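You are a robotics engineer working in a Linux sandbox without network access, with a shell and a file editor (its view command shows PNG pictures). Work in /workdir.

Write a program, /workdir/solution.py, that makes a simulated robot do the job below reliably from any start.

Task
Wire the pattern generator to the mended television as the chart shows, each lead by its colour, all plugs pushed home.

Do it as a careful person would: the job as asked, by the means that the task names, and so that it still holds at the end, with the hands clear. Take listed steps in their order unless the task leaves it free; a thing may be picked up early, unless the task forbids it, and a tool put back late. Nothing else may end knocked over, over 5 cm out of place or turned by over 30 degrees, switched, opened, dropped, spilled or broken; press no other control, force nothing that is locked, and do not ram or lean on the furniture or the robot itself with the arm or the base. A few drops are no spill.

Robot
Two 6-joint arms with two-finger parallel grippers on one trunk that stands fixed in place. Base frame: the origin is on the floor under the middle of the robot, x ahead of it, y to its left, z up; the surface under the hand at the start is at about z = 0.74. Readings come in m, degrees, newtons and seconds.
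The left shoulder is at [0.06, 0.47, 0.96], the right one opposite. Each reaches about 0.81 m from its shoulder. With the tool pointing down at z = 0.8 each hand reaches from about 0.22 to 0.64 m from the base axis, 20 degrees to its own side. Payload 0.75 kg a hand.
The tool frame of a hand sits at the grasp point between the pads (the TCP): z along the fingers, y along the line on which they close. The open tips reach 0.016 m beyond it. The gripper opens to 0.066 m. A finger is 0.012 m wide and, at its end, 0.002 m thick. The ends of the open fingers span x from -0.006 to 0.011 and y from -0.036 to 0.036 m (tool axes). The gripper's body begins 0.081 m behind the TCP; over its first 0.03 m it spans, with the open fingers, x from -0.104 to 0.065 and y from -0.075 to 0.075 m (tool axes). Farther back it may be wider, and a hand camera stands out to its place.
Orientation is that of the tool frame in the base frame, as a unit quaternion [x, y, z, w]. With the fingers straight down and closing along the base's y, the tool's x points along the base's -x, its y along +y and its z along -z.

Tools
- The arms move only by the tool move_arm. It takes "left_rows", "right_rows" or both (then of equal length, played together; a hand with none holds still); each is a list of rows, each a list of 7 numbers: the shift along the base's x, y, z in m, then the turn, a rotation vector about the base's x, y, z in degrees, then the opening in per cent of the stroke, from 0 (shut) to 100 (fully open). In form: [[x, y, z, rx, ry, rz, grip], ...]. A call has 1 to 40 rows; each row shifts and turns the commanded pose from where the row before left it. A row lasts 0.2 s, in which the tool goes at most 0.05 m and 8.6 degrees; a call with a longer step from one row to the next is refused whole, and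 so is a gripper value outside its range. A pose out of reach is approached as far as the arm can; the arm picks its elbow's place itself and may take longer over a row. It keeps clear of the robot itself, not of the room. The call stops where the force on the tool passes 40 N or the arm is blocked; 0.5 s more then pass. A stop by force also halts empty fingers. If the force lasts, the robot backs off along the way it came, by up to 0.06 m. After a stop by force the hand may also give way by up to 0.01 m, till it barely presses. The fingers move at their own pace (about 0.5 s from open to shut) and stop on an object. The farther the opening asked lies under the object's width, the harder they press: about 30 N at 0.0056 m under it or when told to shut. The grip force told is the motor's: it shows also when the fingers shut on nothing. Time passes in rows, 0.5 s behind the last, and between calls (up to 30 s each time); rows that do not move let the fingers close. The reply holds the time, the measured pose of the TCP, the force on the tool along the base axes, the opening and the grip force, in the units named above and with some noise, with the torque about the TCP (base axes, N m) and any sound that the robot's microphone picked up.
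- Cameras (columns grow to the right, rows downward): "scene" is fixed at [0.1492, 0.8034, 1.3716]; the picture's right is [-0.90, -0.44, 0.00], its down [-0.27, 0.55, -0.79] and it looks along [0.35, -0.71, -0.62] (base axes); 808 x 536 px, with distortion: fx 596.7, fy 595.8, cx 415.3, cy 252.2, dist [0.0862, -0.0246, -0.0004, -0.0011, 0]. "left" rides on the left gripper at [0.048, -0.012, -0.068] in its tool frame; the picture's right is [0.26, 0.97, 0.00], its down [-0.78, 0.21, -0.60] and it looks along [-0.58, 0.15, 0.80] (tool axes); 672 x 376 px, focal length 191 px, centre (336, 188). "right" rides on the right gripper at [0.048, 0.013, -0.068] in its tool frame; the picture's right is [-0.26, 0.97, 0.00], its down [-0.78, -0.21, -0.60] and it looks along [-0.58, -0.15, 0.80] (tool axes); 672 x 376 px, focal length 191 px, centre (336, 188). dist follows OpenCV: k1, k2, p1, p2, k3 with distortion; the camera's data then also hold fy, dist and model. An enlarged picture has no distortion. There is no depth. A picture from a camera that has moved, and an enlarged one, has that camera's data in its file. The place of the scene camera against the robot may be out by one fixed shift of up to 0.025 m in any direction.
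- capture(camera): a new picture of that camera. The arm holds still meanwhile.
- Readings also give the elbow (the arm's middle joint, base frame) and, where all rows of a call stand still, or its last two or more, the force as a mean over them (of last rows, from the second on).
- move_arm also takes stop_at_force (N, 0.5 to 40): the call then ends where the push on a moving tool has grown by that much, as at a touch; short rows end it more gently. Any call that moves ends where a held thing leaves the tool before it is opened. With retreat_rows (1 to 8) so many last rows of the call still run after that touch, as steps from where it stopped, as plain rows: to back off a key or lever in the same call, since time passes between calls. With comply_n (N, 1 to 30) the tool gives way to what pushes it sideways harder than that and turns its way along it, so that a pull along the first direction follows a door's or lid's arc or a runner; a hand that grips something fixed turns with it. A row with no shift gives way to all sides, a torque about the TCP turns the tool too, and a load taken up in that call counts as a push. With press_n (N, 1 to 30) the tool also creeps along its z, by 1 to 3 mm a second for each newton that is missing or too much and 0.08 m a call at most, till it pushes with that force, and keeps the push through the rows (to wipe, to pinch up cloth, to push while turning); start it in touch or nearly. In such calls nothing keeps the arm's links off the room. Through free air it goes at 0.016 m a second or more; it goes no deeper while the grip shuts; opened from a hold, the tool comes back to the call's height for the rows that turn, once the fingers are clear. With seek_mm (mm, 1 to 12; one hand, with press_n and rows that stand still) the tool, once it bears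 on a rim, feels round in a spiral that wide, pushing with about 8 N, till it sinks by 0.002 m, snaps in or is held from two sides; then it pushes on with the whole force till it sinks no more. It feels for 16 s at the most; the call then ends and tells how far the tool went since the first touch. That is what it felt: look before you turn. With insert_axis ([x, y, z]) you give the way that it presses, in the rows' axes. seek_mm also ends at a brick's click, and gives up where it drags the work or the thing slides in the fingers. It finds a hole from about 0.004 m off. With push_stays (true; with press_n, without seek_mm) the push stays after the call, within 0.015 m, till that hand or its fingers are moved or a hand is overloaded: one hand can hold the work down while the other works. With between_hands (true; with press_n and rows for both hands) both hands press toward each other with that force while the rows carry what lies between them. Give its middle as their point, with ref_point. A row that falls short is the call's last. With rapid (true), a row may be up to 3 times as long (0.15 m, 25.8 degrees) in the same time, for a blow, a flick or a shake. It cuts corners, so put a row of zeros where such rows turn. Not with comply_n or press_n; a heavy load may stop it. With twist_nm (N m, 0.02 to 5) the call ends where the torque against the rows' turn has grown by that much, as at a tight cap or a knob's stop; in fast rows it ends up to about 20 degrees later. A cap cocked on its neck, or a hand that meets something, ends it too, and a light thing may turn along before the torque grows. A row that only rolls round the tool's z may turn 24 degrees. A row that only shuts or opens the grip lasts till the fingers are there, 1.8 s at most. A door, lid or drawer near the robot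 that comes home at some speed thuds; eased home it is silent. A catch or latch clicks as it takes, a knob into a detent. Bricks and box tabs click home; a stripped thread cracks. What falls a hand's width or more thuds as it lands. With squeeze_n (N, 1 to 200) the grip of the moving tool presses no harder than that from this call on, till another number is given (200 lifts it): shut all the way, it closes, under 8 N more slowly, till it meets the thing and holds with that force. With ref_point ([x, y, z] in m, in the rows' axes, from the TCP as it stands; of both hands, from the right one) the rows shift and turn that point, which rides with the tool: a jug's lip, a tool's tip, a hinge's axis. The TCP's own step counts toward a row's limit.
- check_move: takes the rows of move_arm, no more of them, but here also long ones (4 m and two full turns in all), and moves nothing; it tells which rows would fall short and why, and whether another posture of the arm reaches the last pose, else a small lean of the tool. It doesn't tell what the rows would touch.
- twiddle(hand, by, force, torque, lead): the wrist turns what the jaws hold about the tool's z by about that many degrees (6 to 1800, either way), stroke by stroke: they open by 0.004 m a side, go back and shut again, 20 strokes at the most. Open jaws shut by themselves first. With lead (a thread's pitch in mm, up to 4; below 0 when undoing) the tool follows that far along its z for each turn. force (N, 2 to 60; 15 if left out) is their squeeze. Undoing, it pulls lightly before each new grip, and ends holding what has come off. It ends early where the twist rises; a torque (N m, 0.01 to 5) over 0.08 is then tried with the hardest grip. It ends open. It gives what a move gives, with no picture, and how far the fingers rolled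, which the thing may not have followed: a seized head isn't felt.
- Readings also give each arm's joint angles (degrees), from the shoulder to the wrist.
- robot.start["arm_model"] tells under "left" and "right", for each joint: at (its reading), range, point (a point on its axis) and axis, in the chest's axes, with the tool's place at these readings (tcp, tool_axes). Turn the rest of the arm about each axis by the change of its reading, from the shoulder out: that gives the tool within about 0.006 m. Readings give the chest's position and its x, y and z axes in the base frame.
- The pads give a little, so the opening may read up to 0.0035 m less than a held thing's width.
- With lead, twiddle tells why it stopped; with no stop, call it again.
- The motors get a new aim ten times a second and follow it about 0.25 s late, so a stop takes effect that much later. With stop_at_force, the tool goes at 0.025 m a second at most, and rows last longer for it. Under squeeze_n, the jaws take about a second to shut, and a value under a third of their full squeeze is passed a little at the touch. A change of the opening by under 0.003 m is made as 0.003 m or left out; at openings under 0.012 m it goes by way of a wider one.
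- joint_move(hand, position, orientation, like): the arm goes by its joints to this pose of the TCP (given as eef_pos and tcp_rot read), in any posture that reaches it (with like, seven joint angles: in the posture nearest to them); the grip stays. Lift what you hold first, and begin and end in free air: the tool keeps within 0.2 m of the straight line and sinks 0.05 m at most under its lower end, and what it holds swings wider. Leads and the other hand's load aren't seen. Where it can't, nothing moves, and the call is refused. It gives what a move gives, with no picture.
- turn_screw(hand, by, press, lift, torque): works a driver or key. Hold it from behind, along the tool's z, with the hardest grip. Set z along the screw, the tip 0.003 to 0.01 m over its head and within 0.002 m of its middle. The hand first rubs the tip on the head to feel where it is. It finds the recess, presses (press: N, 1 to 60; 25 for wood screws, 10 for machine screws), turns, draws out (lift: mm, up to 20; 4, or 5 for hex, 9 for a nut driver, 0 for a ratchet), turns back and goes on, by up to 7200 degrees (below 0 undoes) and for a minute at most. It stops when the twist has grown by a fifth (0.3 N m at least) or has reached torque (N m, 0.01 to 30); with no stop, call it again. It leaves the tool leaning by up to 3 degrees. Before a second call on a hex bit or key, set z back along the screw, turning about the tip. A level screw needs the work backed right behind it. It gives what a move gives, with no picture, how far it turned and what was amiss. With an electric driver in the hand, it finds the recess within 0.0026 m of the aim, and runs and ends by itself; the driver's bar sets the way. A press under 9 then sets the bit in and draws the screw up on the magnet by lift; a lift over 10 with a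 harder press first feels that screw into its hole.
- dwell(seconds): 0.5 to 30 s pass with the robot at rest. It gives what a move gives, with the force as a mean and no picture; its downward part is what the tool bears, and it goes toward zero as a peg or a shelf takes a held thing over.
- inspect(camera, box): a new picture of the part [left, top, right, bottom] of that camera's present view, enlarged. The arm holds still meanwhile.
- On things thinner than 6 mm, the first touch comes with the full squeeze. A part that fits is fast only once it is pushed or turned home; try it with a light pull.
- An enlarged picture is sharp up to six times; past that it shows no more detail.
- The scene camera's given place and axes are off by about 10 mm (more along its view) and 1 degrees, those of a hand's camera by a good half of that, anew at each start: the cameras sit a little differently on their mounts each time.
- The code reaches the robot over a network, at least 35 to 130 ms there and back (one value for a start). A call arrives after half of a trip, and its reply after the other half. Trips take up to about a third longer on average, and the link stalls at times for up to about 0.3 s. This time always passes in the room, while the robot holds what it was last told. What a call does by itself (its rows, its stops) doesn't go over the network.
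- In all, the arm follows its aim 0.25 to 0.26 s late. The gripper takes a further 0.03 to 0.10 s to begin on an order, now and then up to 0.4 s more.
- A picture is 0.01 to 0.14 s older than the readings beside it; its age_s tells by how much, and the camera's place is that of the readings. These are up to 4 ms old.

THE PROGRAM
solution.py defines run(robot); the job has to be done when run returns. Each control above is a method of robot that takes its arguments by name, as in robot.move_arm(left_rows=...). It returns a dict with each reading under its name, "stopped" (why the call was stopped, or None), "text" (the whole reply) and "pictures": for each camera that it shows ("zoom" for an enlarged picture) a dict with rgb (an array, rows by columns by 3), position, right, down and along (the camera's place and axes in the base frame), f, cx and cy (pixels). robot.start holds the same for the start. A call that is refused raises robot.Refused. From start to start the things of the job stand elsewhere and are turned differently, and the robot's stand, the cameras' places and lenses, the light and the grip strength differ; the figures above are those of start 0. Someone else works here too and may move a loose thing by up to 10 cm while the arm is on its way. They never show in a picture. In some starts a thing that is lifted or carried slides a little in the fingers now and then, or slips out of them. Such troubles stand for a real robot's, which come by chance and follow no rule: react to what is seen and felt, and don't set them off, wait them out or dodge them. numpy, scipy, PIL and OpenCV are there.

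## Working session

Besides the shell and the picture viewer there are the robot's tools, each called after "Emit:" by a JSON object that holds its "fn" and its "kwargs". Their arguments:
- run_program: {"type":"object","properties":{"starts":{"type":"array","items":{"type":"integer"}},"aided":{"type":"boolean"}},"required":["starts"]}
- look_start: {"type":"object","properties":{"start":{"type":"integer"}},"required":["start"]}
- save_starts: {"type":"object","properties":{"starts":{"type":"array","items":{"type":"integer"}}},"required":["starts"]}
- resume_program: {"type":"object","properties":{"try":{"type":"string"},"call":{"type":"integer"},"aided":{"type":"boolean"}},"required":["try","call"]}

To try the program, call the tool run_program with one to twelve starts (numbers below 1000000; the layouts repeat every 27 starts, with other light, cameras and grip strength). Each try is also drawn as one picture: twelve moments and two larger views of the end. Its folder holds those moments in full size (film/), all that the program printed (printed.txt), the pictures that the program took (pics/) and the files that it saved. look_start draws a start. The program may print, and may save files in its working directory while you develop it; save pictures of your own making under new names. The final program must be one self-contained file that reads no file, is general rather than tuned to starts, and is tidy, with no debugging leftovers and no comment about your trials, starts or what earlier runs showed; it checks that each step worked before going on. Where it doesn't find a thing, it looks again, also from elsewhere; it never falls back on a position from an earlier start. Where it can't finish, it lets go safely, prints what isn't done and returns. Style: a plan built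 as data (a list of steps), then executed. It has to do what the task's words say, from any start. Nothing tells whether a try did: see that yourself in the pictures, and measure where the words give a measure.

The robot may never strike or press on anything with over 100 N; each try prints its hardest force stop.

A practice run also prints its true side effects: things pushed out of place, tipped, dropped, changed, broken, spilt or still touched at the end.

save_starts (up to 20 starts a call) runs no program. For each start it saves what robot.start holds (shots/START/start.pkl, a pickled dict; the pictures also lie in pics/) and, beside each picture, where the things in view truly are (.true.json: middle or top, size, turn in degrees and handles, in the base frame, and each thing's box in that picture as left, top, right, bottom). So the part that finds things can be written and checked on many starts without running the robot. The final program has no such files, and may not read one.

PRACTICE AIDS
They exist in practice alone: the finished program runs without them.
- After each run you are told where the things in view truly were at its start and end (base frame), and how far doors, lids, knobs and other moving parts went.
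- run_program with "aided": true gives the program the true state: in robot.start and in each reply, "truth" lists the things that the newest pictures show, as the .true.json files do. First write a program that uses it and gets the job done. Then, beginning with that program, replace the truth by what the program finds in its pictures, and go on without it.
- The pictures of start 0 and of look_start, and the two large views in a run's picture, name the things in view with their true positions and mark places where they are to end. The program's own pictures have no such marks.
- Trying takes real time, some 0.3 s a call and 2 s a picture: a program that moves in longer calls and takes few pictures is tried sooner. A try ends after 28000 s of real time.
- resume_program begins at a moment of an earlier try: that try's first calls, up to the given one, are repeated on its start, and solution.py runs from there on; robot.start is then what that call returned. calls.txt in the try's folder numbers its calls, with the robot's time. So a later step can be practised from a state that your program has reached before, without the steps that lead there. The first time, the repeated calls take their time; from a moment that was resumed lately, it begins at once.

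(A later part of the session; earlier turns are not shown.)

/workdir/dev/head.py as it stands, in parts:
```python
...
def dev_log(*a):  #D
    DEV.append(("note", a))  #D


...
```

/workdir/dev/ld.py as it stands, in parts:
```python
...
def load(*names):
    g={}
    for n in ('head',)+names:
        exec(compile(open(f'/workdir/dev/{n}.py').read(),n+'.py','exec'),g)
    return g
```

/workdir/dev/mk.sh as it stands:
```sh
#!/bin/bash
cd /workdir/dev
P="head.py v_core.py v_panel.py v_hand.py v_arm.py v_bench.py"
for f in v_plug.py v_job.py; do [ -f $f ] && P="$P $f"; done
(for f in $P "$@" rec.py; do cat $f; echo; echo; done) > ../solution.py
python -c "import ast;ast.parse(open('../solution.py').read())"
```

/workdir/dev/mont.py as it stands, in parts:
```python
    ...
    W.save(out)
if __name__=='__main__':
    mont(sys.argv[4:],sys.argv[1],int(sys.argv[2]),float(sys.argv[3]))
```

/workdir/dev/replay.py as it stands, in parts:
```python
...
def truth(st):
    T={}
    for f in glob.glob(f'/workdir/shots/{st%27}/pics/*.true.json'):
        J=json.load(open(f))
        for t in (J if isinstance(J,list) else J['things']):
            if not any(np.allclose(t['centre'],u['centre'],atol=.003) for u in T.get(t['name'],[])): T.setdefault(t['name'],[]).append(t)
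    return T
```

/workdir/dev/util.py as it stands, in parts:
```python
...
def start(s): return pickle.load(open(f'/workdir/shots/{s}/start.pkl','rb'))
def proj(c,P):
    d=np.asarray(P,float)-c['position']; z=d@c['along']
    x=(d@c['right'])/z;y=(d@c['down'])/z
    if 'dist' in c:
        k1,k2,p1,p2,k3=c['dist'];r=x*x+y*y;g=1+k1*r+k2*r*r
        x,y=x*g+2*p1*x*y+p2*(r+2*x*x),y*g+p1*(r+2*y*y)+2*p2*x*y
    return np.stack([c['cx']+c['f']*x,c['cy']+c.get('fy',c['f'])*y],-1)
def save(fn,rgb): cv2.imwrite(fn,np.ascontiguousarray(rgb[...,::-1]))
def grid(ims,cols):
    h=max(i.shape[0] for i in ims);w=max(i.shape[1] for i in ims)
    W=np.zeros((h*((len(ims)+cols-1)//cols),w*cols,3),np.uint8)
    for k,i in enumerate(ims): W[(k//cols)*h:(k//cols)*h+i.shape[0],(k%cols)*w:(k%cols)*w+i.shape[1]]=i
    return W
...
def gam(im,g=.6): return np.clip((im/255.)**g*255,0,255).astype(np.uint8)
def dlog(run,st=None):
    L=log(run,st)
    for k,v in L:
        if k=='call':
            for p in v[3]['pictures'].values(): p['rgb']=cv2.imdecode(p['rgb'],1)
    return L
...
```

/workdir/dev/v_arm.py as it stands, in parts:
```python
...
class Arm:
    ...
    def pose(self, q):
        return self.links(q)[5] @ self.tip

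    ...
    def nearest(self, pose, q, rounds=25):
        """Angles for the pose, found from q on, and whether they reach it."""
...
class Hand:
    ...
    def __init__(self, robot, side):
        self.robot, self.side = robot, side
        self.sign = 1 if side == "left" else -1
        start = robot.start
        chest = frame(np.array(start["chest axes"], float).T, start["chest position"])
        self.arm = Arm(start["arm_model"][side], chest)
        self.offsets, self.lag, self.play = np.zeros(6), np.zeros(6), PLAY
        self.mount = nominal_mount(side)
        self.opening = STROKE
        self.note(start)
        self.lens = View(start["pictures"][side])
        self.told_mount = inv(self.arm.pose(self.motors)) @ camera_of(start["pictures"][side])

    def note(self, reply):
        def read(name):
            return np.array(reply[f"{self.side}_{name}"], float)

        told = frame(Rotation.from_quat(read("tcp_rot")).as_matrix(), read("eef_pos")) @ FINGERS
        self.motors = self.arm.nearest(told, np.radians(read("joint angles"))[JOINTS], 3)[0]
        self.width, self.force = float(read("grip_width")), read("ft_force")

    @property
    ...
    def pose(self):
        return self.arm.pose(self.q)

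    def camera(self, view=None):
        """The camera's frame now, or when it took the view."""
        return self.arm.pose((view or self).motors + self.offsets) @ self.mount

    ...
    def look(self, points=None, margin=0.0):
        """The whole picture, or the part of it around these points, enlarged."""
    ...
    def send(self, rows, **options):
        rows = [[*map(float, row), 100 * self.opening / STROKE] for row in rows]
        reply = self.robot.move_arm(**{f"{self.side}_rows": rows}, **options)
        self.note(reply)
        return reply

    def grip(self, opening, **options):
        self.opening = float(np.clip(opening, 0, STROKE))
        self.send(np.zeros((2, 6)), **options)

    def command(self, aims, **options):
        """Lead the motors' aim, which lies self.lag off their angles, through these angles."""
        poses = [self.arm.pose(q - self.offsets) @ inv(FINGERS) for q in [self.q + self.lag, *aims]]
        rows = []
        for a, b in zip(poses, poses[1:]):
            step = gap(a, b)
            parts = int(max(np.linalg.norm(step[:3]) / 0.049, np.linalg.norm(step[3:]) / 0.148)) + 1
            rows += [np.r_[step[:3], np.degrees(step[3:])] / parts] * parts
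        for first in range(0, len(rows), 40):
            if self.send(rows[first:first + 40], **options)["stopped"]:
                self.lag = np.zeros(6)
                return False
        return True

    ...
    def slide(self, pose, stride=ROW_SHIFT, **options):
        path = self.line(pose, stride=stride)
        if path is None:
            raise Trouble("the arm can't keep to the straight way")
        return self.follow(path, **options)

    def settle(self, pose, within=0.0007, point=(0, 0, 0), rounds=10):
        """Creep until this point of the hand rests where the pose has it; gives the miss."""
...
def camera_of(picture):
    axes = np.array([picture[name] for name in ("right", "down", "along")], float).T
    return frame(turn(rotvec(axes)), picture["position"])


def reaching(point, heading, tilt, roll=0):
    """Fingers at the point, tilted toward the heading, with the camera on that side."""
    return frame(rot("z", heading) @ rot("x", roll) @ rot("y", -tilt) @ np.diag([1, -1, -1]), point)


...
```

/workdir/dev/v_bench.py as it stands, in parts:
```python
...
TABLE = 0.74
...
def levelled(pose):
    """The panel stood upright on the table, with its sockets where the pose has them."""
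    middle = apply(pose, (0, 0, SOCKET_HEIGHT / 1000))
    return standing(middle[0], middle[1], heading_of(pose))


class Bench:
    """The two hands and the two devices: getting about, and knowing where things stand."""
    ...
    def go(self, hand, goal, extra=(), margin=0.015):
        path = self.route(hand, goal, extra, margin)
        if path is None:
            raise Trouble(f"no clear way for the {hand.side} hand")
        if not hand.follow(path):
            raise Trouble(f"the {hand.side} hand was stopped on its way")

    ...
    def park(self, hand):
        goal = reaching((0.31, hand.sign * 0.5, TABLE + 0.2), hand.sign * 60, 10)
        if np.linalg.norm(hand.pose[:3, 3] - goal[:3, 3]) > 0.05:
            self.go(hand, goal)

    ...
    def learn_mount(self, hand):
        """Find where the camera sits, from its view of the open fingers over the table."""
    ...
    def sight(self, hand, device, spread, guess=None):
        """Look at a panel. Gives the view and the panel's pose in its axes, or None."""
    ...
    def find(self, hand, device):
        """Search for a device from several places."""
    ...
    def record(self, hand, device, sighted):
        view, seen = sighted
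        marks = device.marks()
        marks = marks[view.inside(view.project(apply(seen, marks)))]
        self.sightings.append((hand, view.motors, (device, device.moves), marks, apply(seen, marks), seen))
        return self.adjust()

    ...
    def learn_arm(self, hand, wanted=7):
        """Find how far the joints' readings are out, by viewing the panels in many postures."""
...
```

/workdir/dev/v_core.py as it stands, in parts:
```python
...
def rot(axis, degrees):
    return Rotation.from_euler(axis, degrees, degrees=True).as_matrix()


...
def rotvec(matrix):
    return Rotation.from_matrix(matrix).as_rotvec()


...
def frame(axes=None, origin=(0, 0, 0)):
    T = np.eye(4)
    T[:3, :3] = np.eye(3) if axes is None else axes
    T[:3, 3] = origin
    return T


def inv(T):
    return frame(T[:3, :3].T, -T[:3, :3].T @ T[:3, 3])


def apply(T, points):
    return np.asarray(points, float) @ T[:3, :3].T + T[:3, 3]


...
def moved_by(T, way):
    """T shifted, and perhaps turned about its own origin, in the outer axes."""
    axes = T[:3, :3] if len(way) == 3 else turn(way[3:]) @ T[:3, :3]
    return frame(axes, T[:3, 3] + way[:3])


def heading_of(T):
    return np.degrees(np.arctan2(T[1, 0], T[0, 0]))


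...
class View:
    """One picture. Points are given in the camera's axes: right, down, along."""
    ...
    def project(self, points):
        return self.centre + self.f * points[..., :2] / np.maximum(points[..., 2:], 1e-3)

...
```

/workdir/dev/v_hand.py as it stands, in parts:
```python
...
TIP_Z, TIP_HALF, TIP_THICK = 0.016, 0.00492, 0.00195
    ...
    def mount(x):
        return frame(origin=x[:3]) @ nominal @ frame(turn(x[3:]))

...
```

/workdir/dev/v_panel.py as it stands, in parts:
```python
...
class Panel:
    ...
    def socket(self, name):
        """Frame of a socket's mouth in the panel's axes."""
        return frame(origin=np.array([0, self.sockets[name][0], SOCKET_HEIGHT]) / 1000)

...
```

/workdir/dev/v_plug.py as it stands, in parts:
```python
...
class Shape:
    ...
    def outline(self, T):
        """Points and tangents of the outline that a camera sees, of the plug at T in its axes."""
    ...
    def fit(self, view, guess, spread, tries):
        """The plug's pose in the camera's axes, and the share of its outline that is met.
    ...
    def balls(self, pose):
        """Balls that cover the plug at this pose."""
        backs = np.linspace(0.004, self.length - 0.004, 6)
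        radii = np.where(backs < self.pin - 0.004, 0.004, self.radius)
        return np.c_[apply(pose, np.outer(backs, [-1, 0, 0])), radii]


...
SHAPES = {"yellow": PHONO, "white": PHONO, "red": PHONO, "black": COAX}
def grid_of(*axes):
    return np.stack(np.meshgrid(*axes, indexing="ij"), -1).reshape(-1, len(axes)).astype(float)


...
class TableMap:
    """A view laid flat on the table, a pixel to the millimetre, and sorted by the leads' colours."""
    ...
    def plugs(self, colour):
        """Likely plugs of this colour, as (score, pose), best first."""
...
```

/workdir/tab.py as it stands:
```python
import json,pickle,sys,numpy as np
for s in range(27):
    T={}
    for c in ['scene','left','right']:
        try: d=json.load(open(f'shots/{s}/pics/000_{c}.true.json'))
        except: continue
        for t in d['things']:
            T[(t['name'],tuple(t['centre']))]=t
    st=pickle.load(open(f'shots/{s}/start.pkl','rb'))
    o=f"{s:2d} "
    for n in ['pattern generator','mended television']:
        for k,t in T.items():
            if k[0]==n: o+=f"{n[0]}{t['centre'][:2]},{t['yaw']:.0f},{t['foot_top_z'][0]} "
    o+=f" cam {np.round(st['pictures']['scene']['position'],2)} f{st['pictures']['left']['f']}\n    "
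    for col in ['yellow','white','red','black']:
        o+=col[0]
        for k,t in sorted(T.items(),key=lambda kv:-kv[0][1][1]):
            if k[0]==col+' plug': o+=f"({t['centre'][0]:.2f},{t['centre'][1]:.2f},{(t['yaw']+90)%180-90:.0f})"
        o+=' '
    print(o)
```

View /workdir/start0/pics/000_scene.png

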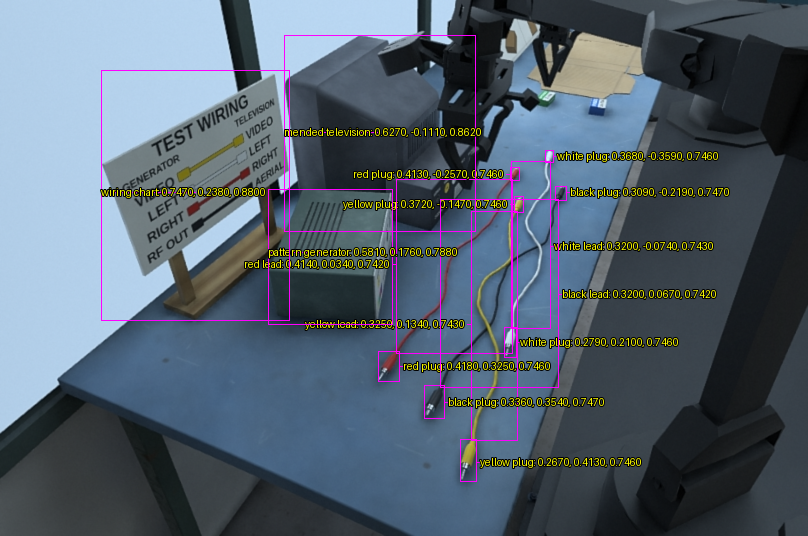

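```bash
cd /workdir/dev; cat > t_chart.py <<'E'
from util import *
ims=[]
for s in range(27):
    S=start(s); im=S['pictures']['scene']['rgb']
    J=json.load(open(f'/workdir/shots/{s}/pics/000_scene.true.json'))
    J=J if isinstance(J,list) else J['things']
    t=[t for t in J if 'chart' in t['name']][0]
    b=[int(v) for v in t['box']]
    c=im[max(0,b[1]):b[3],max(0,b[0]):b[2]]
    ims.append(cv2.resize(c,(200,240)))
save('/tmp/charts.png',grid(ims,7))
E
python t_chart.py; cd ..; python tab.py; cat shots/0/pics/000_scene.true.json | head -c 2500
```

```text
 0 p[0.581, 0.176],-70,0.74 m[0.627, -0.111],-91,0.74  cam [0.15 0.8  1.37] f190.6
    y(0.27,0.41,5)(0.37,-0.15,5) w(0.28,0.21,8)(0.37,-0.36,7) r(0.42,0.33,1)(0.41,-0.26,1) b(0.34,0.35,-2)(0.31,-0.22,0) 
 1 p[0.638, 0.08],-87,0.74 m[0.671, -0.196],-88,0.74  cam [0.11 0.78 1.15] f190.6
    y(0.36,0.22,5)(0.41,-0.35,9) w(0.31,0.12,8)(0.40,-0.45,6) r(0.52,0.16,-2)(0.48,-0.42,-3) b(0.43,0.30,-5)(0.39,-0.27,6) 
 2 p[0.6, -0.023],-100,0.74 m[0.615, -0.318],-98,0.74  cam [0.37 0.72 1.1 ] f190.6
    y(0.44,0.01,-5)(0.47,-0.56,6) w(0.25,0.23,-2)(0.23,-0.35,-4) r(0.48,0.15,-10)(0.40,-0.42,-7) b(0.33,-0.02,6)(0.40,-0.59,7) 
 3 p[0.553, 0.136],-78,0.74 m[0.65, -0.169],-94,0.74  cam [0.21 0.74 1.4 ] f190.6
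    y(0.40,0.34,2)(0.37,-0.24,-4) w(0.29,0.27,0)(0.29,-0.32,-2) r(0.41,0.20,8)(0.48,-0.37,4) b(0.33,0.38,13)(0.48,-0.18,10) 
 4 p[0.574, 0.141],-92,0.74 m[0.614, -0.15],-86,0.74  cam [0.13 0.83 1.14] f190.6
    y(0.34,0.21,10)(0.46,-0.36,12) w(0.23,0.36,9)(0.33,-0.21,7) r(0.43,0.26,-8)(0.35,-0.31,-17) b(0.46,0.16,8)(0.33,-0.39,-6) 
 5 p[0.579, 0.189],-79,0.74 m[0.621, -0.097],-86,0.74  cam [0.12 0.85 1.27] f190.6
    y(0.44,0.23,-9)(0.36,-0.34,-4) w(0.23,0.38,-1)(0.23,-0.20,-3) r(0.34,0.37,8)(0.43,-0.20,13) b(0.32,0.27,-1)(0.32,-0.30,0) 
 6 p[0.609, 0.036],-83,0.74 m[0.684, -0.29],-99,0.74  cam [0.37 0.71 1.44] f190.6
    y(0.39,0.26,8)(0.50,-0.32,8) w(0.29,0.11,9)(0.39,-0.46,8) r(0.49,0.19,-2)(0.46,-0.40,-3) b(0.39,0.08,3)(0.43,-0.49,4) 
 7 p[0.584, 0.084],-86,0.74 m[0.624, -0.232],-99,0.74  cam [-0.34  0.77  2.16] f190.6
    y(0.45,0.13,2)(0.48,-0.46,0) w(0.35,0.26,-5)(0.26,-0.31,-10) r(0.39,0.26,1)(0.38,-0.32,0) b(0.30,0.27,-4)(0.31,-0.30,0) 
 8 p[0.613, 0.122],-106,0.74  cam [0.02 0.8  1.17] f190.6
    y(0.45,0.15,-12)(0.51,-0.41,12) w(0.32,0.21,10)(0.43,-0.36,9) r(0.47,0.22,-1)(0.46,-0.35,6) b(0.42,0.37,-4)(0.36,-0.19,7) 
 9 p[0.603, 0.07],-82,0.74 m[0.671, -0.234],-99,0.74  cam [ 0.11 -0.71  1.24] f190.6
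    y(0.43,0.28,-4)(0.40,-0.30,-6) w(0.29,0.35,3)(0.32,-0.23,1) r(0.49,0.28,-2)(0.45,-0.30,-3) b(0.35,0.26,0)(0.36,-0.32,1) 
10 p[0.558, 0.02],-89,0.74 m[0.617, -0.244],-92,0.74  cam [0.23 0.68 1.39] f190.6
    y(0.44,0.23,-9)(0.39,-0.33,18) w(0.38,0.28,-13)(0.26,-0.29,-15) r(0.45,0.11,-1)(0.38,-0.47,-6) b(0.46,0.01,11)(0.42,-0.56,7) 
11 p[0.559, 0.104],-87,0.74 m[0.558, -0.222],-101,0.74  cam [0.09 0.78 1.17] f190.6
    y(0.42,0.30,-3)(0.33,-0.27,-9) w(0.23,0.10,-1)(0.35,-0.47,11) r(0.40,0.13,-3)(0.40,-0.44,-5) b(0.27,0.32,-2)(0.26,-0.25,0) 
12 p[0.619, 0.093],-86,0.74  cam [0.22 0.79 1.15] f190.6
    y(0.50,0.14,-21)(0.47,-0.43,-6) w(0.36,0.24,-9)(0.28,-0.34,-3) r(0.48,0.26,-12)(0.34,-0.31,-13) b(0.32,0.32,-5)(0.28,-0.26,-1) 
13 p[0.608, 0.096],-97,0.74 m[0.659, -0.192],-90,0.74  cam [0.11 0.34 1.67] f190.6
    y(0.40,0.27,0)(0.42,-0.30,-12) w(0.49,0.08,-10)(0.40,-0.49,-12) r(0.45,0.29,-4)(0.38,-0.28,-4) b(0.36,0.18,0)(0.37,-0.40,0) 
14 p[0.624, 0.117],-87,0.74 m[0.635, -0.189],-101,0.74  cam [-0.14  1.33  1.79] f190.6
    y(0.37,0.35,8)(0.30,-0.22,-6) w(0.32,0.25,1)(0.24,-0.32,-10) r(0.48,0.31,-7)(0.39,-0.26,-8) b(0.31,0.17,-1)(0.39,-0.40,5) 
15 p[0.601, 0.089],-89,0.74 m[0.643, -0.197],-86,0.74  cam [0.21 0.69 1.38] f190.6
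    y(0.42,0.11,10)(0.53,-0.46,8) w(0.36,0.27,-6)(0.31,-0.30,-8) r(0.43,0.27,-1)(0.40,-0.32,-2) b(0.50,0.08,-3)(0.44,-0.49,-6) 
16 p[0.596, 0.095],-93,0.74 m[0.622, -0.203],-103,0.74  cam [-0.28 -0.51  1.3 ] f190.6
    y(0.38,0.26,2)(0.39,-0.31,2) w(0.27,0.23,-3)(0.24,-0.35,-5) r(0.36,0.37,-1)(0.38,-0.19,35) b(0.33,0.23,-3)(0.31,-0.35,-3) 
17 p[0.617, 0.097],-86,0.74 m[0.659, -0.203],-89,0.74  cam [0.25 0.79 1.1 ] f190.6
    y(0.47,0.06,-18)(0.44,-0.51,-2) w(0.31,0.30,-8)(0.23,-0.28,-10) r(0.47,0.19,-13)(0.45,-0.38,6) b(0.39,0.13,-2)(0.38,-0.45,-1) 
18 p[0.625, 0.154],-66,0.74  cam [ 0.33 -0.8   1.4 ] f190.6
    y(0.43,0.22,-7)(0.41,-0.36,-19) w(0.32,0.36,-3)(0.29,-0.22,-5) r(0.43,0.34,0)(0.49,-0.22,34) b(0.37,0.17,8)(0.46,-0.40,8) 
19 p[0.597, 0.033],-102,0.74 m[0.608, -0.283],-107,0.74  cam [0.16 0.18 1.77] f190.6
    y(0.34,0.26,4)(0.39,-0.32,31) w(0.32,0.17,-7)(0.25,-0.40,-9) r(0.40,0.17,0)(0.41,-0.41,3) b(0.44,0.05,-13)(0.32,-0.51,-13) 
20 p[0.561, 0.128],-69,0.74 m[0.612, -0.187],-95,0.74  cam [-0.22  1.02  2.17] f190.6
    y(0.36,0.27,-5)(0.37,-0.31,-4) w(0.28,0.17,5)(0.30,-0.39,2) r(0.39,0.36,34)(0.41,-0.22,4) b(0.33,0.27,-4)(0.32,-0.29,9) 
21 p[0.613, 0.053],-94,0.74  cam [0.31 0.72 1.27] f190.6
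    y(0.52,0.25,-11)(0.39,-0.32,-14) w(0.34,0.22,-2)(0.32,-0.36,-4) r(0.48,0.23,-13)(0.46,-0.34,1) b(0.36,0.10,1)(0.38,-0.48,1) 
22 p[0.61, 0.185],-76,0.74 m[0.596, -0.114],-100,0.74  cam [0.05 0.84 1.18] f190.6
    y(0.47,0.22,-8)(0.41,-0.36,-9) w(0.23,0.32,1)(0.25,-0.27,0) r(0.43,0.32,-1)(0.40,-0.26,6) b(0.32,0.44,-2)(0.31,-0.14,-2) 
23 p[0.612, 0.118],-95,0.74 m[0.622, -0.175],-100,0.74  cam [0.24 0.76 1.37] f190.6
    y(0.28,0.39,-1)(0.29,-0.19,-2) w(0.27,0.18,-1)(0.26,-0.40,-3) r(0.49,0.26,-5)(0.42,-0.32,-6) b(0.33,0.34,0)(0.33,-0.23,0) 
24 p[0.561, 0.123],-68,0.74 m[0.629, -0.211],-103,0.74  cam [ 0.11 -0.76  1.23] f190.6
    y(0.29,0.35,-1)(0.29,-0.23,-3) w(0.24,0.28,0)(0.24,-0.31,-2) r(0.46,0.39,-5)(0.39,-0.19,-6) b(0.35,0.36,-3)(0.34,-0.21,-2) 
25 p[0.575, 0.01],-105,0.74 m[0.632, -0.28],-95,0.74  cam [0.18 0.19 1.76] f190.6
    y(0.35,0.17,-18)(0.34,-0.39,3) w(0.37,0.26,-6)(0.33,-0.31,19) r(0.41,0.29,7)(0.46,-0.29,6) b(0.39,0.05,1)(0.35,-0.52,-2) 
26 p[0.594, 0.167],-75,0.74 m[0.611, -0.147],-91,0.74  cam [-0.87  1.26  2.14] f190.6
    y(0.38,0.21,1)(0.36,-0.37,-4) w(0.26,0.30,0)(0.26,-0.28,-2) r(0.35,0.22,-1)(0.46,-0.34,16) b(0.31,0.38,6)(0.42,-0.18,34) 
{"time_s": 0.0, "things": [{"name": "yellow lead", "centre": [0.325, 0.134, 0.743], "corners": [[0.27, 0.388, 0.746], [0.37, -0.121, 0.746], [0.37, -0.121, 0.746], [0.27, 0.388, 0.746]], "top_z": 0.746, "box": [471, 211, 517, 440]}, {"name": "yellow plug", "centre": [0.267, 0.413, 0.746], "size": [0.012, 0.012, 0.056], "yaw": 5.0, "tilt": 90, "foot_top_z": [0.74, 0.753], "box": [460, 439, 476, 481]}, {"name": "yellow plug", "centre": [0.372, -0.147, 0.746], "size": [0.012, 0.012, 0.056], "yaw": 5.0, "tilt": 90, "foot_top_z": [0.74, 0.753], "box": [514, 196, 523, 212]}, {"name": "white lead", "centre": [0.32, -0.074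, 0.743], "corners": [[0.282, 0.185, 0.746], [0.365, -0.333, 0.746], [0.365, -0.333, 0.746], [0.282, 0.185, 0.746]], "top_z": 0.746, "box": [511, 161, 550, 328]}, {"name": "white plug", "centre": [0.279, 0.21, 0.746], "size": [0.012, 0.012, 0.056], "yaw": -172.0, "tilt": 90, "foot_top_z": [0.74, 0.753], "box": [504, 327, 516, 357]}, {"name": "white plug", "centre": [0.368, -0.359, 0.746], "size": [0.012, 0.012, 0.056], "yaw": 7.0, "tilt": 90, "foot_top_z": [0.739, 0.753], "box": [545, 150, 553, 162]}, {"name": "red lead", "centre": [0.414, 0.034, 0.742], "corners": [[0.417, 0.299, 0.746], [0.413, -0.231, 0.746], [0.413, -0.231, 0.746], [0.417, 0.299, 0.746]], "top_z": 0.746, "box": [396, 179, 512, 353]}, {"name": "red plug", "centre": [0.418, 0.325, 0.746], "size": [0.012, 0.012, 0.056], "yaw": -179.0, "tilt": 90, "foot_top_z": [0.74, 0.752], "box": [378, 351, 399, 381]}, {"name": "red plug", "centre": [0.413, -0.257, 0.746], "size": [0.012, 0.012, 0.056], "yaw": -179.0, "tilt": 90, "foot_top_z": [0.74, 0.752], "box": [510, 167, 519, 180]}, {"name": "black lead", "centre": [0.32, 0.067, 0.742], "corners": [[0.309, -0.195, 0.747], [0.309, -0.195, 0.747], [0.336, 0.33, 0.747], [0.336, 0.33, 0.747]], "top_z": 0.747, "box": [440, 199, 558, 387]}, {"name": "black plug", "centre": [0.336, 0.354, 0.747], "size": [0.014, 0.014, 0.052], "yaw": -2.0, "tilt": 90, "foot_top_z": [0.74, 0.754], "box": [424, 385, 444, 418]}, {"name": "black plug", "centre": [0.309, -0.219, 0.747], "size": [0.014, 0.014, 0.052], "yaw": 0.0, "tilt": 90, "foot_top_z": [0.74, 0.754], "box": [555, 186, 566, 200]}, {"name": "pattern generator", "centre": [0.581, 0.176, 0.788], "size": [0.22, 0.152, 0.095], "yaw": -70.0, "tilt": 0, "foot_top_z": [0.74, 0.835], "box": [268, 189, 392, 324]}, {"name": "mended television",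 "centre": [0.627, -0.111, 0.862], "size": [0.264, 0.272, 0.244], "Traceback (most recent call last):
  File "/workdir/dev/t_chart.py", line 7, in <module>
    t=[t for t in J if 'chart' in t['name']][0]
      ~~~~~~~~~~~~~~~~~~~~~~~~~~~~~~~~~~~~~~^^^
IndexError: list index out of range
```

View /tmp/charts.png

```text
The path /tmp/charts.png does not exist. Please provide a valid path.
```

```bash
cd /workdir/dev; cat > t_chart.py <<'E'
from util import *
ims=[]
for s in range(27):
    S=start(s); best=None
    for cam in ('scene','left','right'):
        J=json.load(open(f'/workdir/shots/{s}/pics/000_{cam}.true.json'))
        J=J if isinstance(J,list) else J['things']
        for t in J:
            if 'chart' in t['name']:
                b=[int(v) for v in t['box']]; a=(b[2]-b[0])*(b[3]-b[1])
                if best is None or a>best[0]: best=(a,cam,b)
    if best is None: ims.append(np.zeros((240,200,3),np.uint8)); print('none',s); continue
    a,cam,b=best; im=S['pictures'][cam]['rgb']
    c=im[max(0,b[1]):b[3],max(0,b[0]):b[2]]
    c=cv2.resize(c,(200,240)); cv2.putText(c,str(s),(2,14),0,.5,(255,0,0),1); ims.append(c)
save('/tmp/charts.png',grid(ims,7))
E
python t_chart.py
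```

```text
none 1
none 3
none 4
none 6
none 8
none 9Traceback (most recent call last):
  File "/workdir/dev/t_chart.py", line 10, in <module>
    b=[int(v) for v in t['box']]; a=(b[2]-b[0])*(b[3]-b[1])
                       ~^^^^^^^
KeyError: 'box'
```

View /tmp/charts.png

```text
The path /tmp/charts.png does not exist. Please provide a valid path.
```

```bash
cd /workdir/dev; cat > t_chart.py <<'E'
from util import *
from replay import truth
ims=[]
for s in range(27):
    S=start(s); T=truth(s)
    g=T['pattern generator'][0]
    if 'wiring chart' in T: P=np.array(T['wiring chart'][0]['centre'])+[0,0,.03]
    else: P=np.array([g['centre'][0]+.17,g['centre'][1]+.06,.91])
    c=S['pictures']['scene']; im=c['rgb']
    u=proj(c,P); d=np.linalg.norm(P-c['position']); r=int(c['f']*.2/d)
    W=cv2.getRectSubPix(np.ascontiguousarray(im),(2*r,2*r),(float(u[0]),float(u[1])))
    W=cv2.resize(W,(220,220),interpolation=cv2.INTER_CUBIC); cv2.putText(W,str(s),(2,14),0,.5,(255,0,0),1); ims.append(W)
save('/tmp/charts.png',grid(ims,7))
E
python t_chart.py
```

```text
(no output)
```

View /tmp/charts.png

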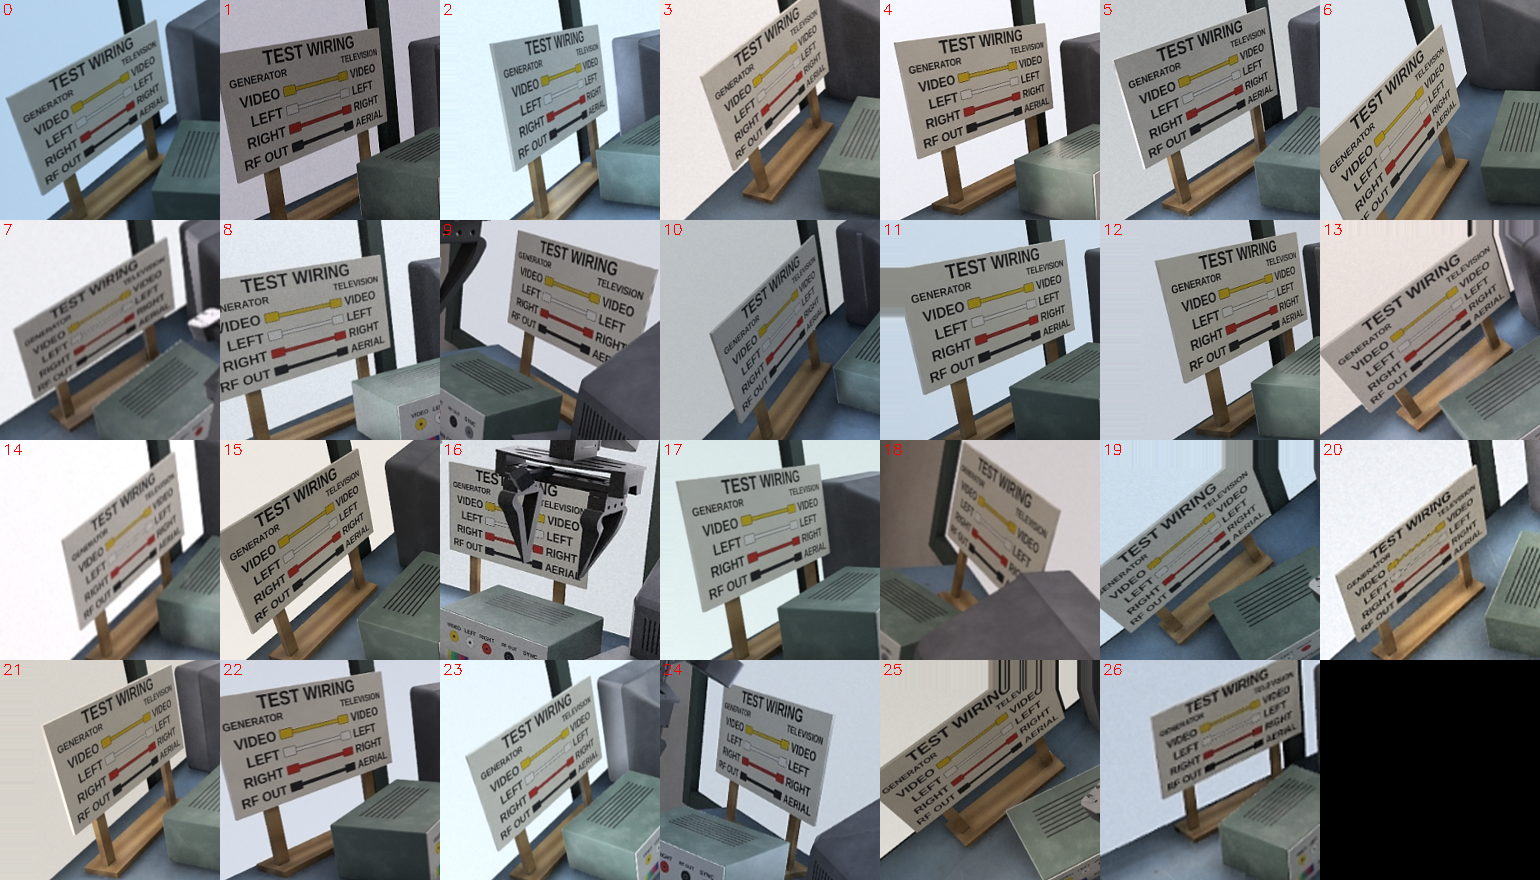

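```bash
cd /workdir/dev; python - <<'E'
s=open('v_arm.py').read()
s=s.replace('''        self.note(start)
        self.lens = View(start["pictures"][side])
        self.told_mount = inv(self.arm.pose(self.motors)) @ camera_of(start["pictures"][side])
''','''        self.note(robot.dwell(seconds=1.0))
        picture = robot.capture(camera=side)["pictures"][side]
        self.lens = View(picture)
        self.told_mount = inv(self.arm.pose(self.motors)) @ camera_of(picture)
''')
s=s.replace('''    def command(self, aims, **options):''','''    def command(self, aims, rest=2, **options):''')
s=s.replace('''        for first in range(0, len(rows), 40):''','''        rows += [np.zeros(6)] * rest
        for first in range(0, len(rows), 40):''')
s=s.replace('''        self.width, self.force = float(read("grip_width")), read("ft_force")
''','''        self.width, self.force = float(read("grip_width")), read("ft_force")
''')
open('v_arm.py','w').write(s)
E
cat > e7.py <<'E'
def hold_of(shape,tilt,back):
    bite=(shape.radius-TIP_HALF*np.sin(np.radians(tilt)))/np.cos(np.radians(tilt))
    return reaching((-back,0,0),0,tilt)@frame(origin=(0,0,bite-TIP_Z))
def flat_pose(T,shape):
    m=apply(T,(-shape.middle,0,0))
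    return frame(rot('z',heading_of(T)),m)@frame(origin=(shape.middle,0,0))
def spot(b,h,colour,guess,wide):
    sh=SHAPES[colour]; m=apply(guess,(-sh.middle,0,0))
    v=h.look(m[None],.06 if wide else .04)
    if wide:
        c=TableMap(v,h.camera(),m,(.09,.09),[]).plugs(colour)
        print('cands',[round(s,2) for s,_ in c]); guess=c[0][1]
    tries=grid_of(np.arange(-4,4.1,2)/1e3,np.arange(-2,2.1,1)/1e3,[-.003,0,.003],[0],np.radians([-6,-3,0,3,6]))
    T,q=sh.fit(v,inv(h.camera())@guess,np.array([.01,.01,.005,.02,.2]),tries)
    dev_log('plugfit',colour,T,q)
    P=h.camera()@T
    print('spot',round(q,2),(P[:3,3]*1e3).round(1),round(heading_of(P),1))
    return flat_pose(P,sh)
def held(h,colour,guess,v=None):
    sh=SHAPES[colour]
    v=v or h.look(apply(h.pose@guess,[(0,0,0),(-sh.length,0,0)]),.008)
    tries=grid_of(np.arange(-6,6.1,2)/1e3,np.arange(-1,1.1,1)/1e3,[-.002,0,.002],np.radians([-6,0,6]),np.radians([-3,0,3]))
    T,q=sh.fit(v,inv(h.mount)@guess,np.array([.01,.002,.005,.2,.1]),tries)
    dev_log('plugfit',colour,T,q)
    return h.mount@T,q
def show(t,T): print(t,(T[:3,3]*1e3).round(1),np.degrees(rotvec(T[:3,:3])).round(1))
def connect(b,h,colour,xy,hd,dev,name,mode):
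    sh=SHAPES[colour]; hold=hold_of(sh,30,sh.middle+.001)
    P=frame(rot('z',hd),(xy[0],xy[1],TABLE+sh.radius))@frame(origin=(sh.length/2,0,0))
    h.opening=.028
    b.go(h,moved_by(P@hold,(0,0,.07))); P=spot(b,h,colour,P,True)
    h.slide(moved_by(P@hold,(0,0,.022))); P=spot(b,h,colour,P,False)
    h.settle(moved_by(P@hold,(0,0,.018)),.0012,rounds=2)
    h.slide(moved_by(P@hold,(0,0,-.003)),.01); show('down',inv(P@hold)@h.pose); print(h.force)
    H,q=held(h,colour,inv(hold)); show(f'open {q:.2f}',hold@H)
    h.grip(0); print('w',h.width)
    h.slide(moved_by(h.pose,(0,0,.05)),.015)
    H,q=held(h,colour,H); show(f'held {q:.2f} {h.width}',hold@H)
    def goal(d): return dev.pose@dev.panel.socket(name)@frame(origin=(-d,0,0))@inv(H)
    b.go(h,goal(.05),sh.balls(H))
    for d in (.02,.004,.004):
        s=b.sight(h,dev,'close')
        if s: dev.pose=h.camera()@s[1]
        else: print('no panel')
        H,q=held(h,colour,H); show(f'held {q:.2f}',hold@H)
        show('tip',inv(dev.pose@dev.panel.socket(name))@h.pose@H)
        h.slide(goal(d),.01); print('miss',round(1e3*h.settle(goal(d),.0005,H[:3,3],4),1))
    S=dev.pose@dev.panel.socket(name)
    show('tip',inv(S)@h.pose@H)
    if mode=='seek':
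        r=h.send(np.zeros((3,6)),press_n=25,seek_mm=4,insert_axis=[float(a) for a in S[:3,0]]); h.lag=np.zeros(6)
        print(r['text'].split('\n')[:2],[l for l in r['text'].split('\n') if 'ound' in l or 'seek' in l]); show('tip',inv(S)@h.pose@H)
    else:
        for k in range(10):
            aim=h.arm.nearest(moved_by(h.arm.pose(h.q+h.lag),S[:3,0]*.005),h.q)[0]
            ok=h.command([aim],rest=1); h.lag=aim-h.q if ok else h.lag
            T=inv(S)@h.pose@H; print(ok,(T[:3,3]*1e3).round(1),(h.force@S[:3,:3]).round(0))
            if T[0,3]>sh.pin+.002 or not ok or -h.force@S[:3,0]>28: break
        h.command([h.q])
        h.lag=np.zeros(6)
    s=b.sight(h,dev,'close'); H2,q=held(h,colour,H); show(f'held {q:.2f}',hold@H2)
    if s: show('panel',inv(dev.pose)@h.camera()@s[1]); show('seen',inv(s[1]@dev.panel.socket(name))@inv(h.mount)@H2)
    h.grip(.024); h.slide(moved_by(h.pose,(-.01,0,.04)),.015)
    b.sight(h,dev,'close')
    dev.pose=levelled(dev.pose)
def run(robot):
    b=Bench(robot)
    for h in b.hands.values(): b.learn_mount(h); b.park(h)
    for d in b.devices.values():
        h=b.hands[d.side]; b.record(h,d,b.find(h,d)); b.park(h)
    for h in b.hands.values(): b.learn_arm(h); b.park(h)
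    L,R=b.hands.values(); G,T=b.devices.values()
    connect(b,L,'yellow',(.267,.413),95,G,'VIDEO','seek')
    connect(b,L,'red',(.418,.325),91,G,'RIGHT','own')
    b.park(L)
    connect(b,R,'white',(.368,-.359),-83,T,'LEFT','seek')
    b.park(R)
E
./mk.sh e7.py
```

```text
(no output)
```

Emit:
{"fn": "run_program", "kwargs": {"starts": [0]}}

```text
start 0: the program ran to its end; ended at 256 s after 172 calls; force stops 1, the hardest at 51 N; side effects: none; picture: runs/010_start0/film.png
truly, at the start (base frame, m): yellow lead middle [0.325, 0.134, 0.743]; yellow plug middle [0.267, 0.413, 0.746], turned 5.0 degrees; yellow plug middle [0.372, -0.147, 0.746], turned 5.0 degrees; white lead middle [0.32, -0.074, 0.743]; white plug middle [0.279, 0.21, 0.746], turned -172.0 degrees; white plug middle [0.368, -0.359, 0.746], turned 7.0 degrees; red lead middle [0.414, 0.034, 0.742]; red plug middle [0.418, 0.325, 0.746], turned -179.0 degrees; red plug middle [0.413, -0.257, 0.746], turned -179.0 degrees; black lead middle [0.32, 0.067, 0.742]; black plug middle [0.336, 0.354, 0.747], turned -2.0 degrees; black plug middle [0.309, -0.219, 0.747], turned 0.0 degrees; pattern generator middle [0.581, 0.176, 0.788], turned -70.0 degrees; mended television middle [0.627, -0.111, 0.862], turned -91.0 degrees; wiring chart middle [0.747, 0.238, 0.88], turned -92.0 degrees
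truly, at the end (base frame, m): yellow lead middle [0.342, 0.063, 0.754]; yellow plug middle [0.471, 0.215, 0.795], turned -67.0 degrees; white lead middle [0.302, -0.032, 0.744]; white plug middle [0.45, -0.101, 0.747], turned 106.0 degrees; red lead middle [0.414, 0.034, 0.742]; red plug middle [0.418, 0.325, 0.746], turned 180.0 degrees; red plug middle [0.413, -0.257, 0.746], turned 180.0 degrees; black lead middle [0.32, 0.067, 0.742]; black plug middle [0.336, 0.354, 0.747], turned -1.0 degrees; black plug middle [0.309, -0.219, 0.747], turned 2.0 degrees; blue fuse pack middle [0.322, -0.64, 0.751], turned -84.0 degrees; green battery pack middle [0.452, -0.64, 0.749], turned -95.0 degrees; brown flat box lid flap middle [0.402, -0.734, 0.741], turned to 0.0 degrees (shut 90.0, open 0.0); brown flat box left lid wing middle [0.286, -0.832, 0.741], turned to 0.0 degrees (shut 90.0, open 0.0); brown flat box lid middle [0.402, -0.835, 0.741], turned to 0.0 degrees (shut 90.0, open 0.0)
truly, parts that move: brown flat box lid flap turns from 90 (shut) to 0 (open) degrees: 0 at the start, 0 to 0 on the way, 0 at the end; brown flat box left lid wing turns from 90 (shut) to 0 (open) degrees: 0 at the start, 0 to 0 on the way, 0 at the end; brown flat box lid turns from 90 (shut) to 0 (open) degrees: 0 at the start, 0 to 0 on the way, 0 at the end
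cands [np.float32(1.08)]
spot 1.0 [274.4 441.5 746.4] 95.4
spot 0.98 [274.4 441.6 746. ] 95.4
down [0.2 0.8 0.1] [ 0.1  0.2 -0. ]
[-6.6  2.3 19.6]
open 0.96 [-0.8  0.9 -1.1] [ 0.   0.7 -0.1]
w 0.0109
held 0.86 0.0109 [-0.7 -0.1 -1.2] [-0.   0.6 -0.1]
held 0.89 [-0.8  0.1 -1.1] [0.  0.6 0. ]
tip [-50.6   0.6  -6.1] [0.7 0.7 0.2]
miss 1.6
held 0.85 [-0.8  0.1 -0.9] [ 0.   0.5 -0. ]
tip [-19.6   1.   -0.8] [ 0.   0.  -0.1]
miss 1.2
held 0.89 [-0.8  0.2 -0.2] [ 0.  -0.5  0.1]
tip [-3.3 -0.4  0.7] [-0.2 -1.1 -0.1]
miss 1.4
tip [-5.1  0.6 -0.5] [-0.2  0.3 -0.2]
['t: 142.9', 'left_eef_pos: [0.4644, 0.2196, 0.8042]'] []
tip [14.7 -1.1 -2.1] [ 0.   2.5 -1. ]
held 0.80 [-2.6  0.4  1.6] [ 0.  -4.6  0.7]
panel [ 0.2 -0.1  0.3] [-0.1  0.   0. ]
seen [13.9 -0.1 -0.3] [ 0.  -1.4 -0.4]
cands [np.float32(1.09)]
spot 0.99 [427.6 353.5 745.7] 89.7
spot 0.98 [427.5 353.7 745.6] 89.7
down [  3.3   2.5 -20.9] [-1.7 -1.  -4.6]
[-12.1   3.8  19.7]
open 0.40 [-1.4  2.  -2. ] [-0.  -2.8  1.6]
w 0.0
held 0.36 0.0 [-7.3  4.  -6.4] [-0.1  0.1  4.1]
held 0.05 [-3.4  3.6 -5.5] [-0.1  0.1  3.9]
tip [-44.   -0.8   4.6] [-0.4  1.6 -0.3]
miss 1.4
held 0.13 [ 3.4  5.4 -5.4] [-0.  -1.7  5.1]
tip [-11.5   2.5  -1.1] [-0.  -1.6  1.6]
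miss 1.5
held 0.20 [6.9 7.8 1.4] [  0.5 -13.4   5.9]
tip [0.5 3.9 7.5] [  0.5 -11.1   0.7]
miss 1.9
tip [-2.1  0.2  0.1] [-0.  -0.2 -0. ]
True [ 2.2 -0.   1.1] [-5.  9.  1.]
True [ 6.8 -0.2  1.1] [-4.  8.  1.]
True [11.8 -0.1  1. ] [-4.  9.  2.]
True [16.8  0.4  0.6] [-5.  9.  1.]
held 0.29 [ 9.3  8.2 -7.1] [ 0.3 -9.9  5.5]
cands [np.float64(1.09)]
spot 0.97 [ 383.  -386.2  745.7] -83.1
spot 0.97 [ 382.7 -386.6  745.4] -83.1
down [1.4 1.4 0.1] [-0.2  0.4  0.5]
[-6.4 -2.6 15.3]
open 0.97 [-2.3  2.7 -1.3] [-0.   0.9  0.5]
w 0.0109
held 0.93 0.0106 [-1.9  0.  -1.8] [-0.  -0.1 -0.4]
no panel
held 0.79 [-2.2  0.3 -2.7] [0.  1.9 0.2]
tip [-51.1  -3.3  -6. ] [-0.5  3.4  0.3]
miss 3.4
held 0.82 [-2.2 -0.  -1.5] [ 0.   0.7 -0.1]
tip [-22.1  -2.3  -0.7] [-0.6 -1.  -0.4]
miss 2.3
held 0.95 [-2.2 -0.1 -1.4] [-0.   0.5 -0.2]
tip [-2.7 -3.6 -0.7] [-0.1  0.  -0.3]
miss 2.9
tip [-2.7  1.4  2.2] [ 0.5 -0.3 -0.1]
['t: 247.8', 'left_eef_pos: [0.297, 0.4967, 0.9497]'] []
tip [2.  4.  2.6] [0.8 1.3 0.6]
held 0.88 [-4.1 -1.1  3.6] [-0.  -8.2 -2. ]
panel [ 0.3  1.  -0.2] [ 0. -0.  0.]
seen [0.1 0.  8. ] [ 0.5 -7.4 -1.3]
cpu 16
```

View /workdir/runs/010_start0/film.png

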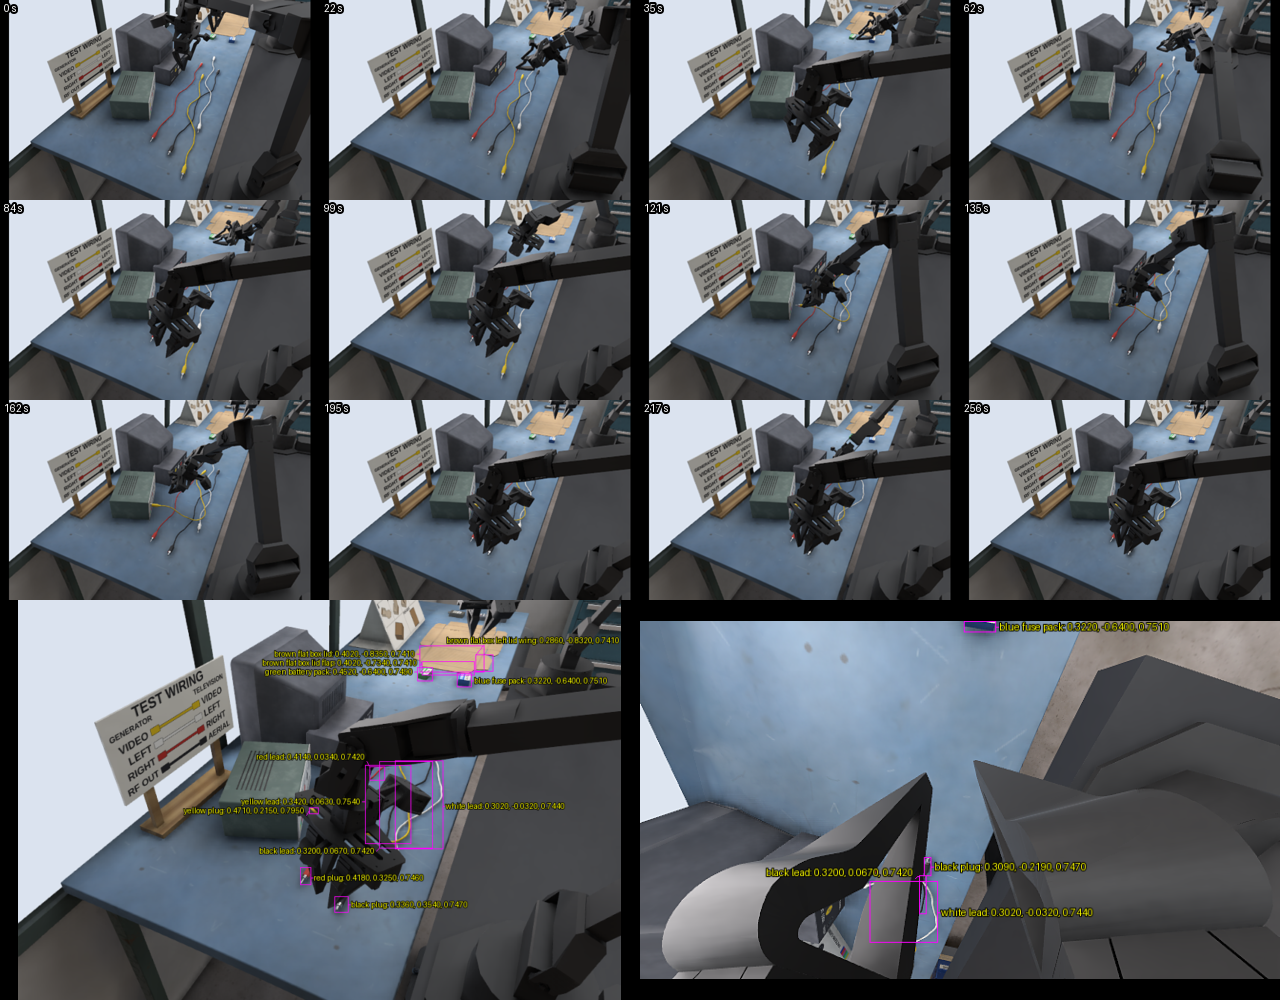

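```bash
cd /workdir/dev; python - <<'E'
from util import *
L=dlog(10,0)
for k,v in L:
    if k=='call':
        n,name,kw,r=v
        if 'seek_mm' in kw or r['stopped']:
            print(n,name,{a:b for a,b in kw.items() if 'rows' not in a},r['stopped'],r['t'])
            print([l for l in r['text'].split('\n') if not l.startswith(('left_','right_','chest'))], list(r.keys()))
E
```

```text
83 move_arm {'press_n': 25, 'seek_mm': 4, 'insert_axis': [0.9386563364857973, 0.34485114289825586, -0.0014040002931111433]} stopped in row 3 (left hand): it sank and bears again, or is held from two sides; the commanded pose is now the measured one 142.9
['t: 142.9', "left joints allow a turn about the tool's z of: [80.0, -270.0]", 'the left tool went since the first touch: [0.0137, 0.0053, -0.0022]', 'heard: snap', 'stopped in row 3 (left hand): it sank and bears again, or is held from two sides; the commanded pose is now the measured one'] ['stopped', 'text', 't', 'left_eef_pos', 'left_tcp_rot', 'left_ft_force', 'left_mean force', 'left_ft_torque', 'left_grip_width', 'left_finger_force', 'left_joint angles', 'left_elbow', 'right_eef_pos', 'right_tcp_rot', 'right_ft_force', 'right_mean force', 'right_ft_torque', 'right_grip_width', 'right_finger_force', 'right_joint angles', 'right_elbow', "left joints allow a turn about the tool's z of", 'the left tool went since the first touch', 'chest position', 'chest axes', 'heard', 'stopped in row 3 (left hand)', 'pictures']
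95 move_arm {} stopped in row 3 (left hand): the force on the tool passed its limit at 51 N (the readings are from after the stop); the commanded pose is now the measured one 155.4
['t: 155.4', "left joints allow a turn about the tool's z of: [130.0, -210.0]", 'stops so far: 1, the hardest at 51 N', 'stopped in row 3 (left hand): the force on the tool passed its limit at 51 N (the readings are from after the stop); the commanded pose is now the measured one'] ['stopped', 'text', 't', 'left_eef_pos', 'left_tcp_rot', 'left_ft_force', 'left_ft_torque', 'left_grip_width', 'left_finger_force', 'left_joint angles', 'left_elbow', 'right_eef_pos', 'right_tcp_rot', 'right_ft_force', 'right_ft_torque', 'right_grip_width', 'right_finger_force', 'right_joint angles', 'right_elbow', "left joints allow a turn about the tool's z of", 'chest position', 'chest axes', 'stops so far', 'stopped in row 3 (left hand)', 'pictures']
166 move_arm {'press_n': 25, 'seek_mm': 4, 'insert_axis': [0.9999302506678046, -0.011674626475565258, -0.0017879865980374365]} None 247.8
['t: 247.8', "right joints allow a turn about the tool's z of: [280.0, -70.0]", 'the right tool went since the first touch: [0.002, 0.0005, -0.0015]', 'stops so far: 1, the hardest at 51 N'] ['stopped', 'text', 't', 'left_eef_pos', 'left_tcp_rot', 'left_ft_force', 'left_mean force', 'left_ft_torque', 'left_grip_width', 'left_finger_force', 'left_joint angles', 'left_elbow', 'right_eef_pos', 'right_tcp_rot', 'right_ft_force', 'right_mean force', 'right_ft_torque', 'right_grip_width', 'right_finger_force', 'right_joint angles', 'right_elbow', "right joints allow a turn about the tool's z of", 'the right tool went since the first touch', 'chest position', 'chest axes', 'stops so far', 'pictures']
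```

```bash
cd /workdir/dev; cat > shw.py <<'E'
from util import *
import sys
def overlay_all(run,st,a,b,cols=3,out='/tmp/o.png',scale=.75):
    from ld import load
    g=load('v_core','v_panel','v_hand','v_arm','v_bench','v_plug')
    L=dlog(run,st); ims=[]; cur=None
    for k,v in L:
        if k=='call':
            n,name,kw,r=v
            cur=None
            if r['pictures'] and name in('inspect','capture') and a<=n<=b:
                p=list(r['pictures'].values())[0]; cur=[gam(p['rgb'],.7).copy(),g['View'](p)]; ims.append(cur[0])
                cv2.putText(cur[0],str(n),(4,20),0,.7,(255,0,255),2)
        elif k=='note' and cur and v[0]=='plugfit':
            P,_=g['SHAPES'][v[1]].outline(v[2])
            for u in cur[1].project(P): cv2.circle(cur[0],(int(u[0]*4),int(u[1]*4)),5,(0,255,0),-1,cv2.LINE_AA,2)
            cv2.putText(cur[0],'%.2f'%v[3],(64,20),0,.7,(255,0,255),2)
    ims=[cv2.resize(i,None,fx=scale,fy=scale,interpolation=cv2.INTER_AREA) for i in ims]
    save(out,grid(ims,cols)); print(len(ims))
if __name__=='__main__': overlay_all(*map(int,sys.argv[1:5]))
E
python shw.py 10 0 55 92
```

```text
13
```

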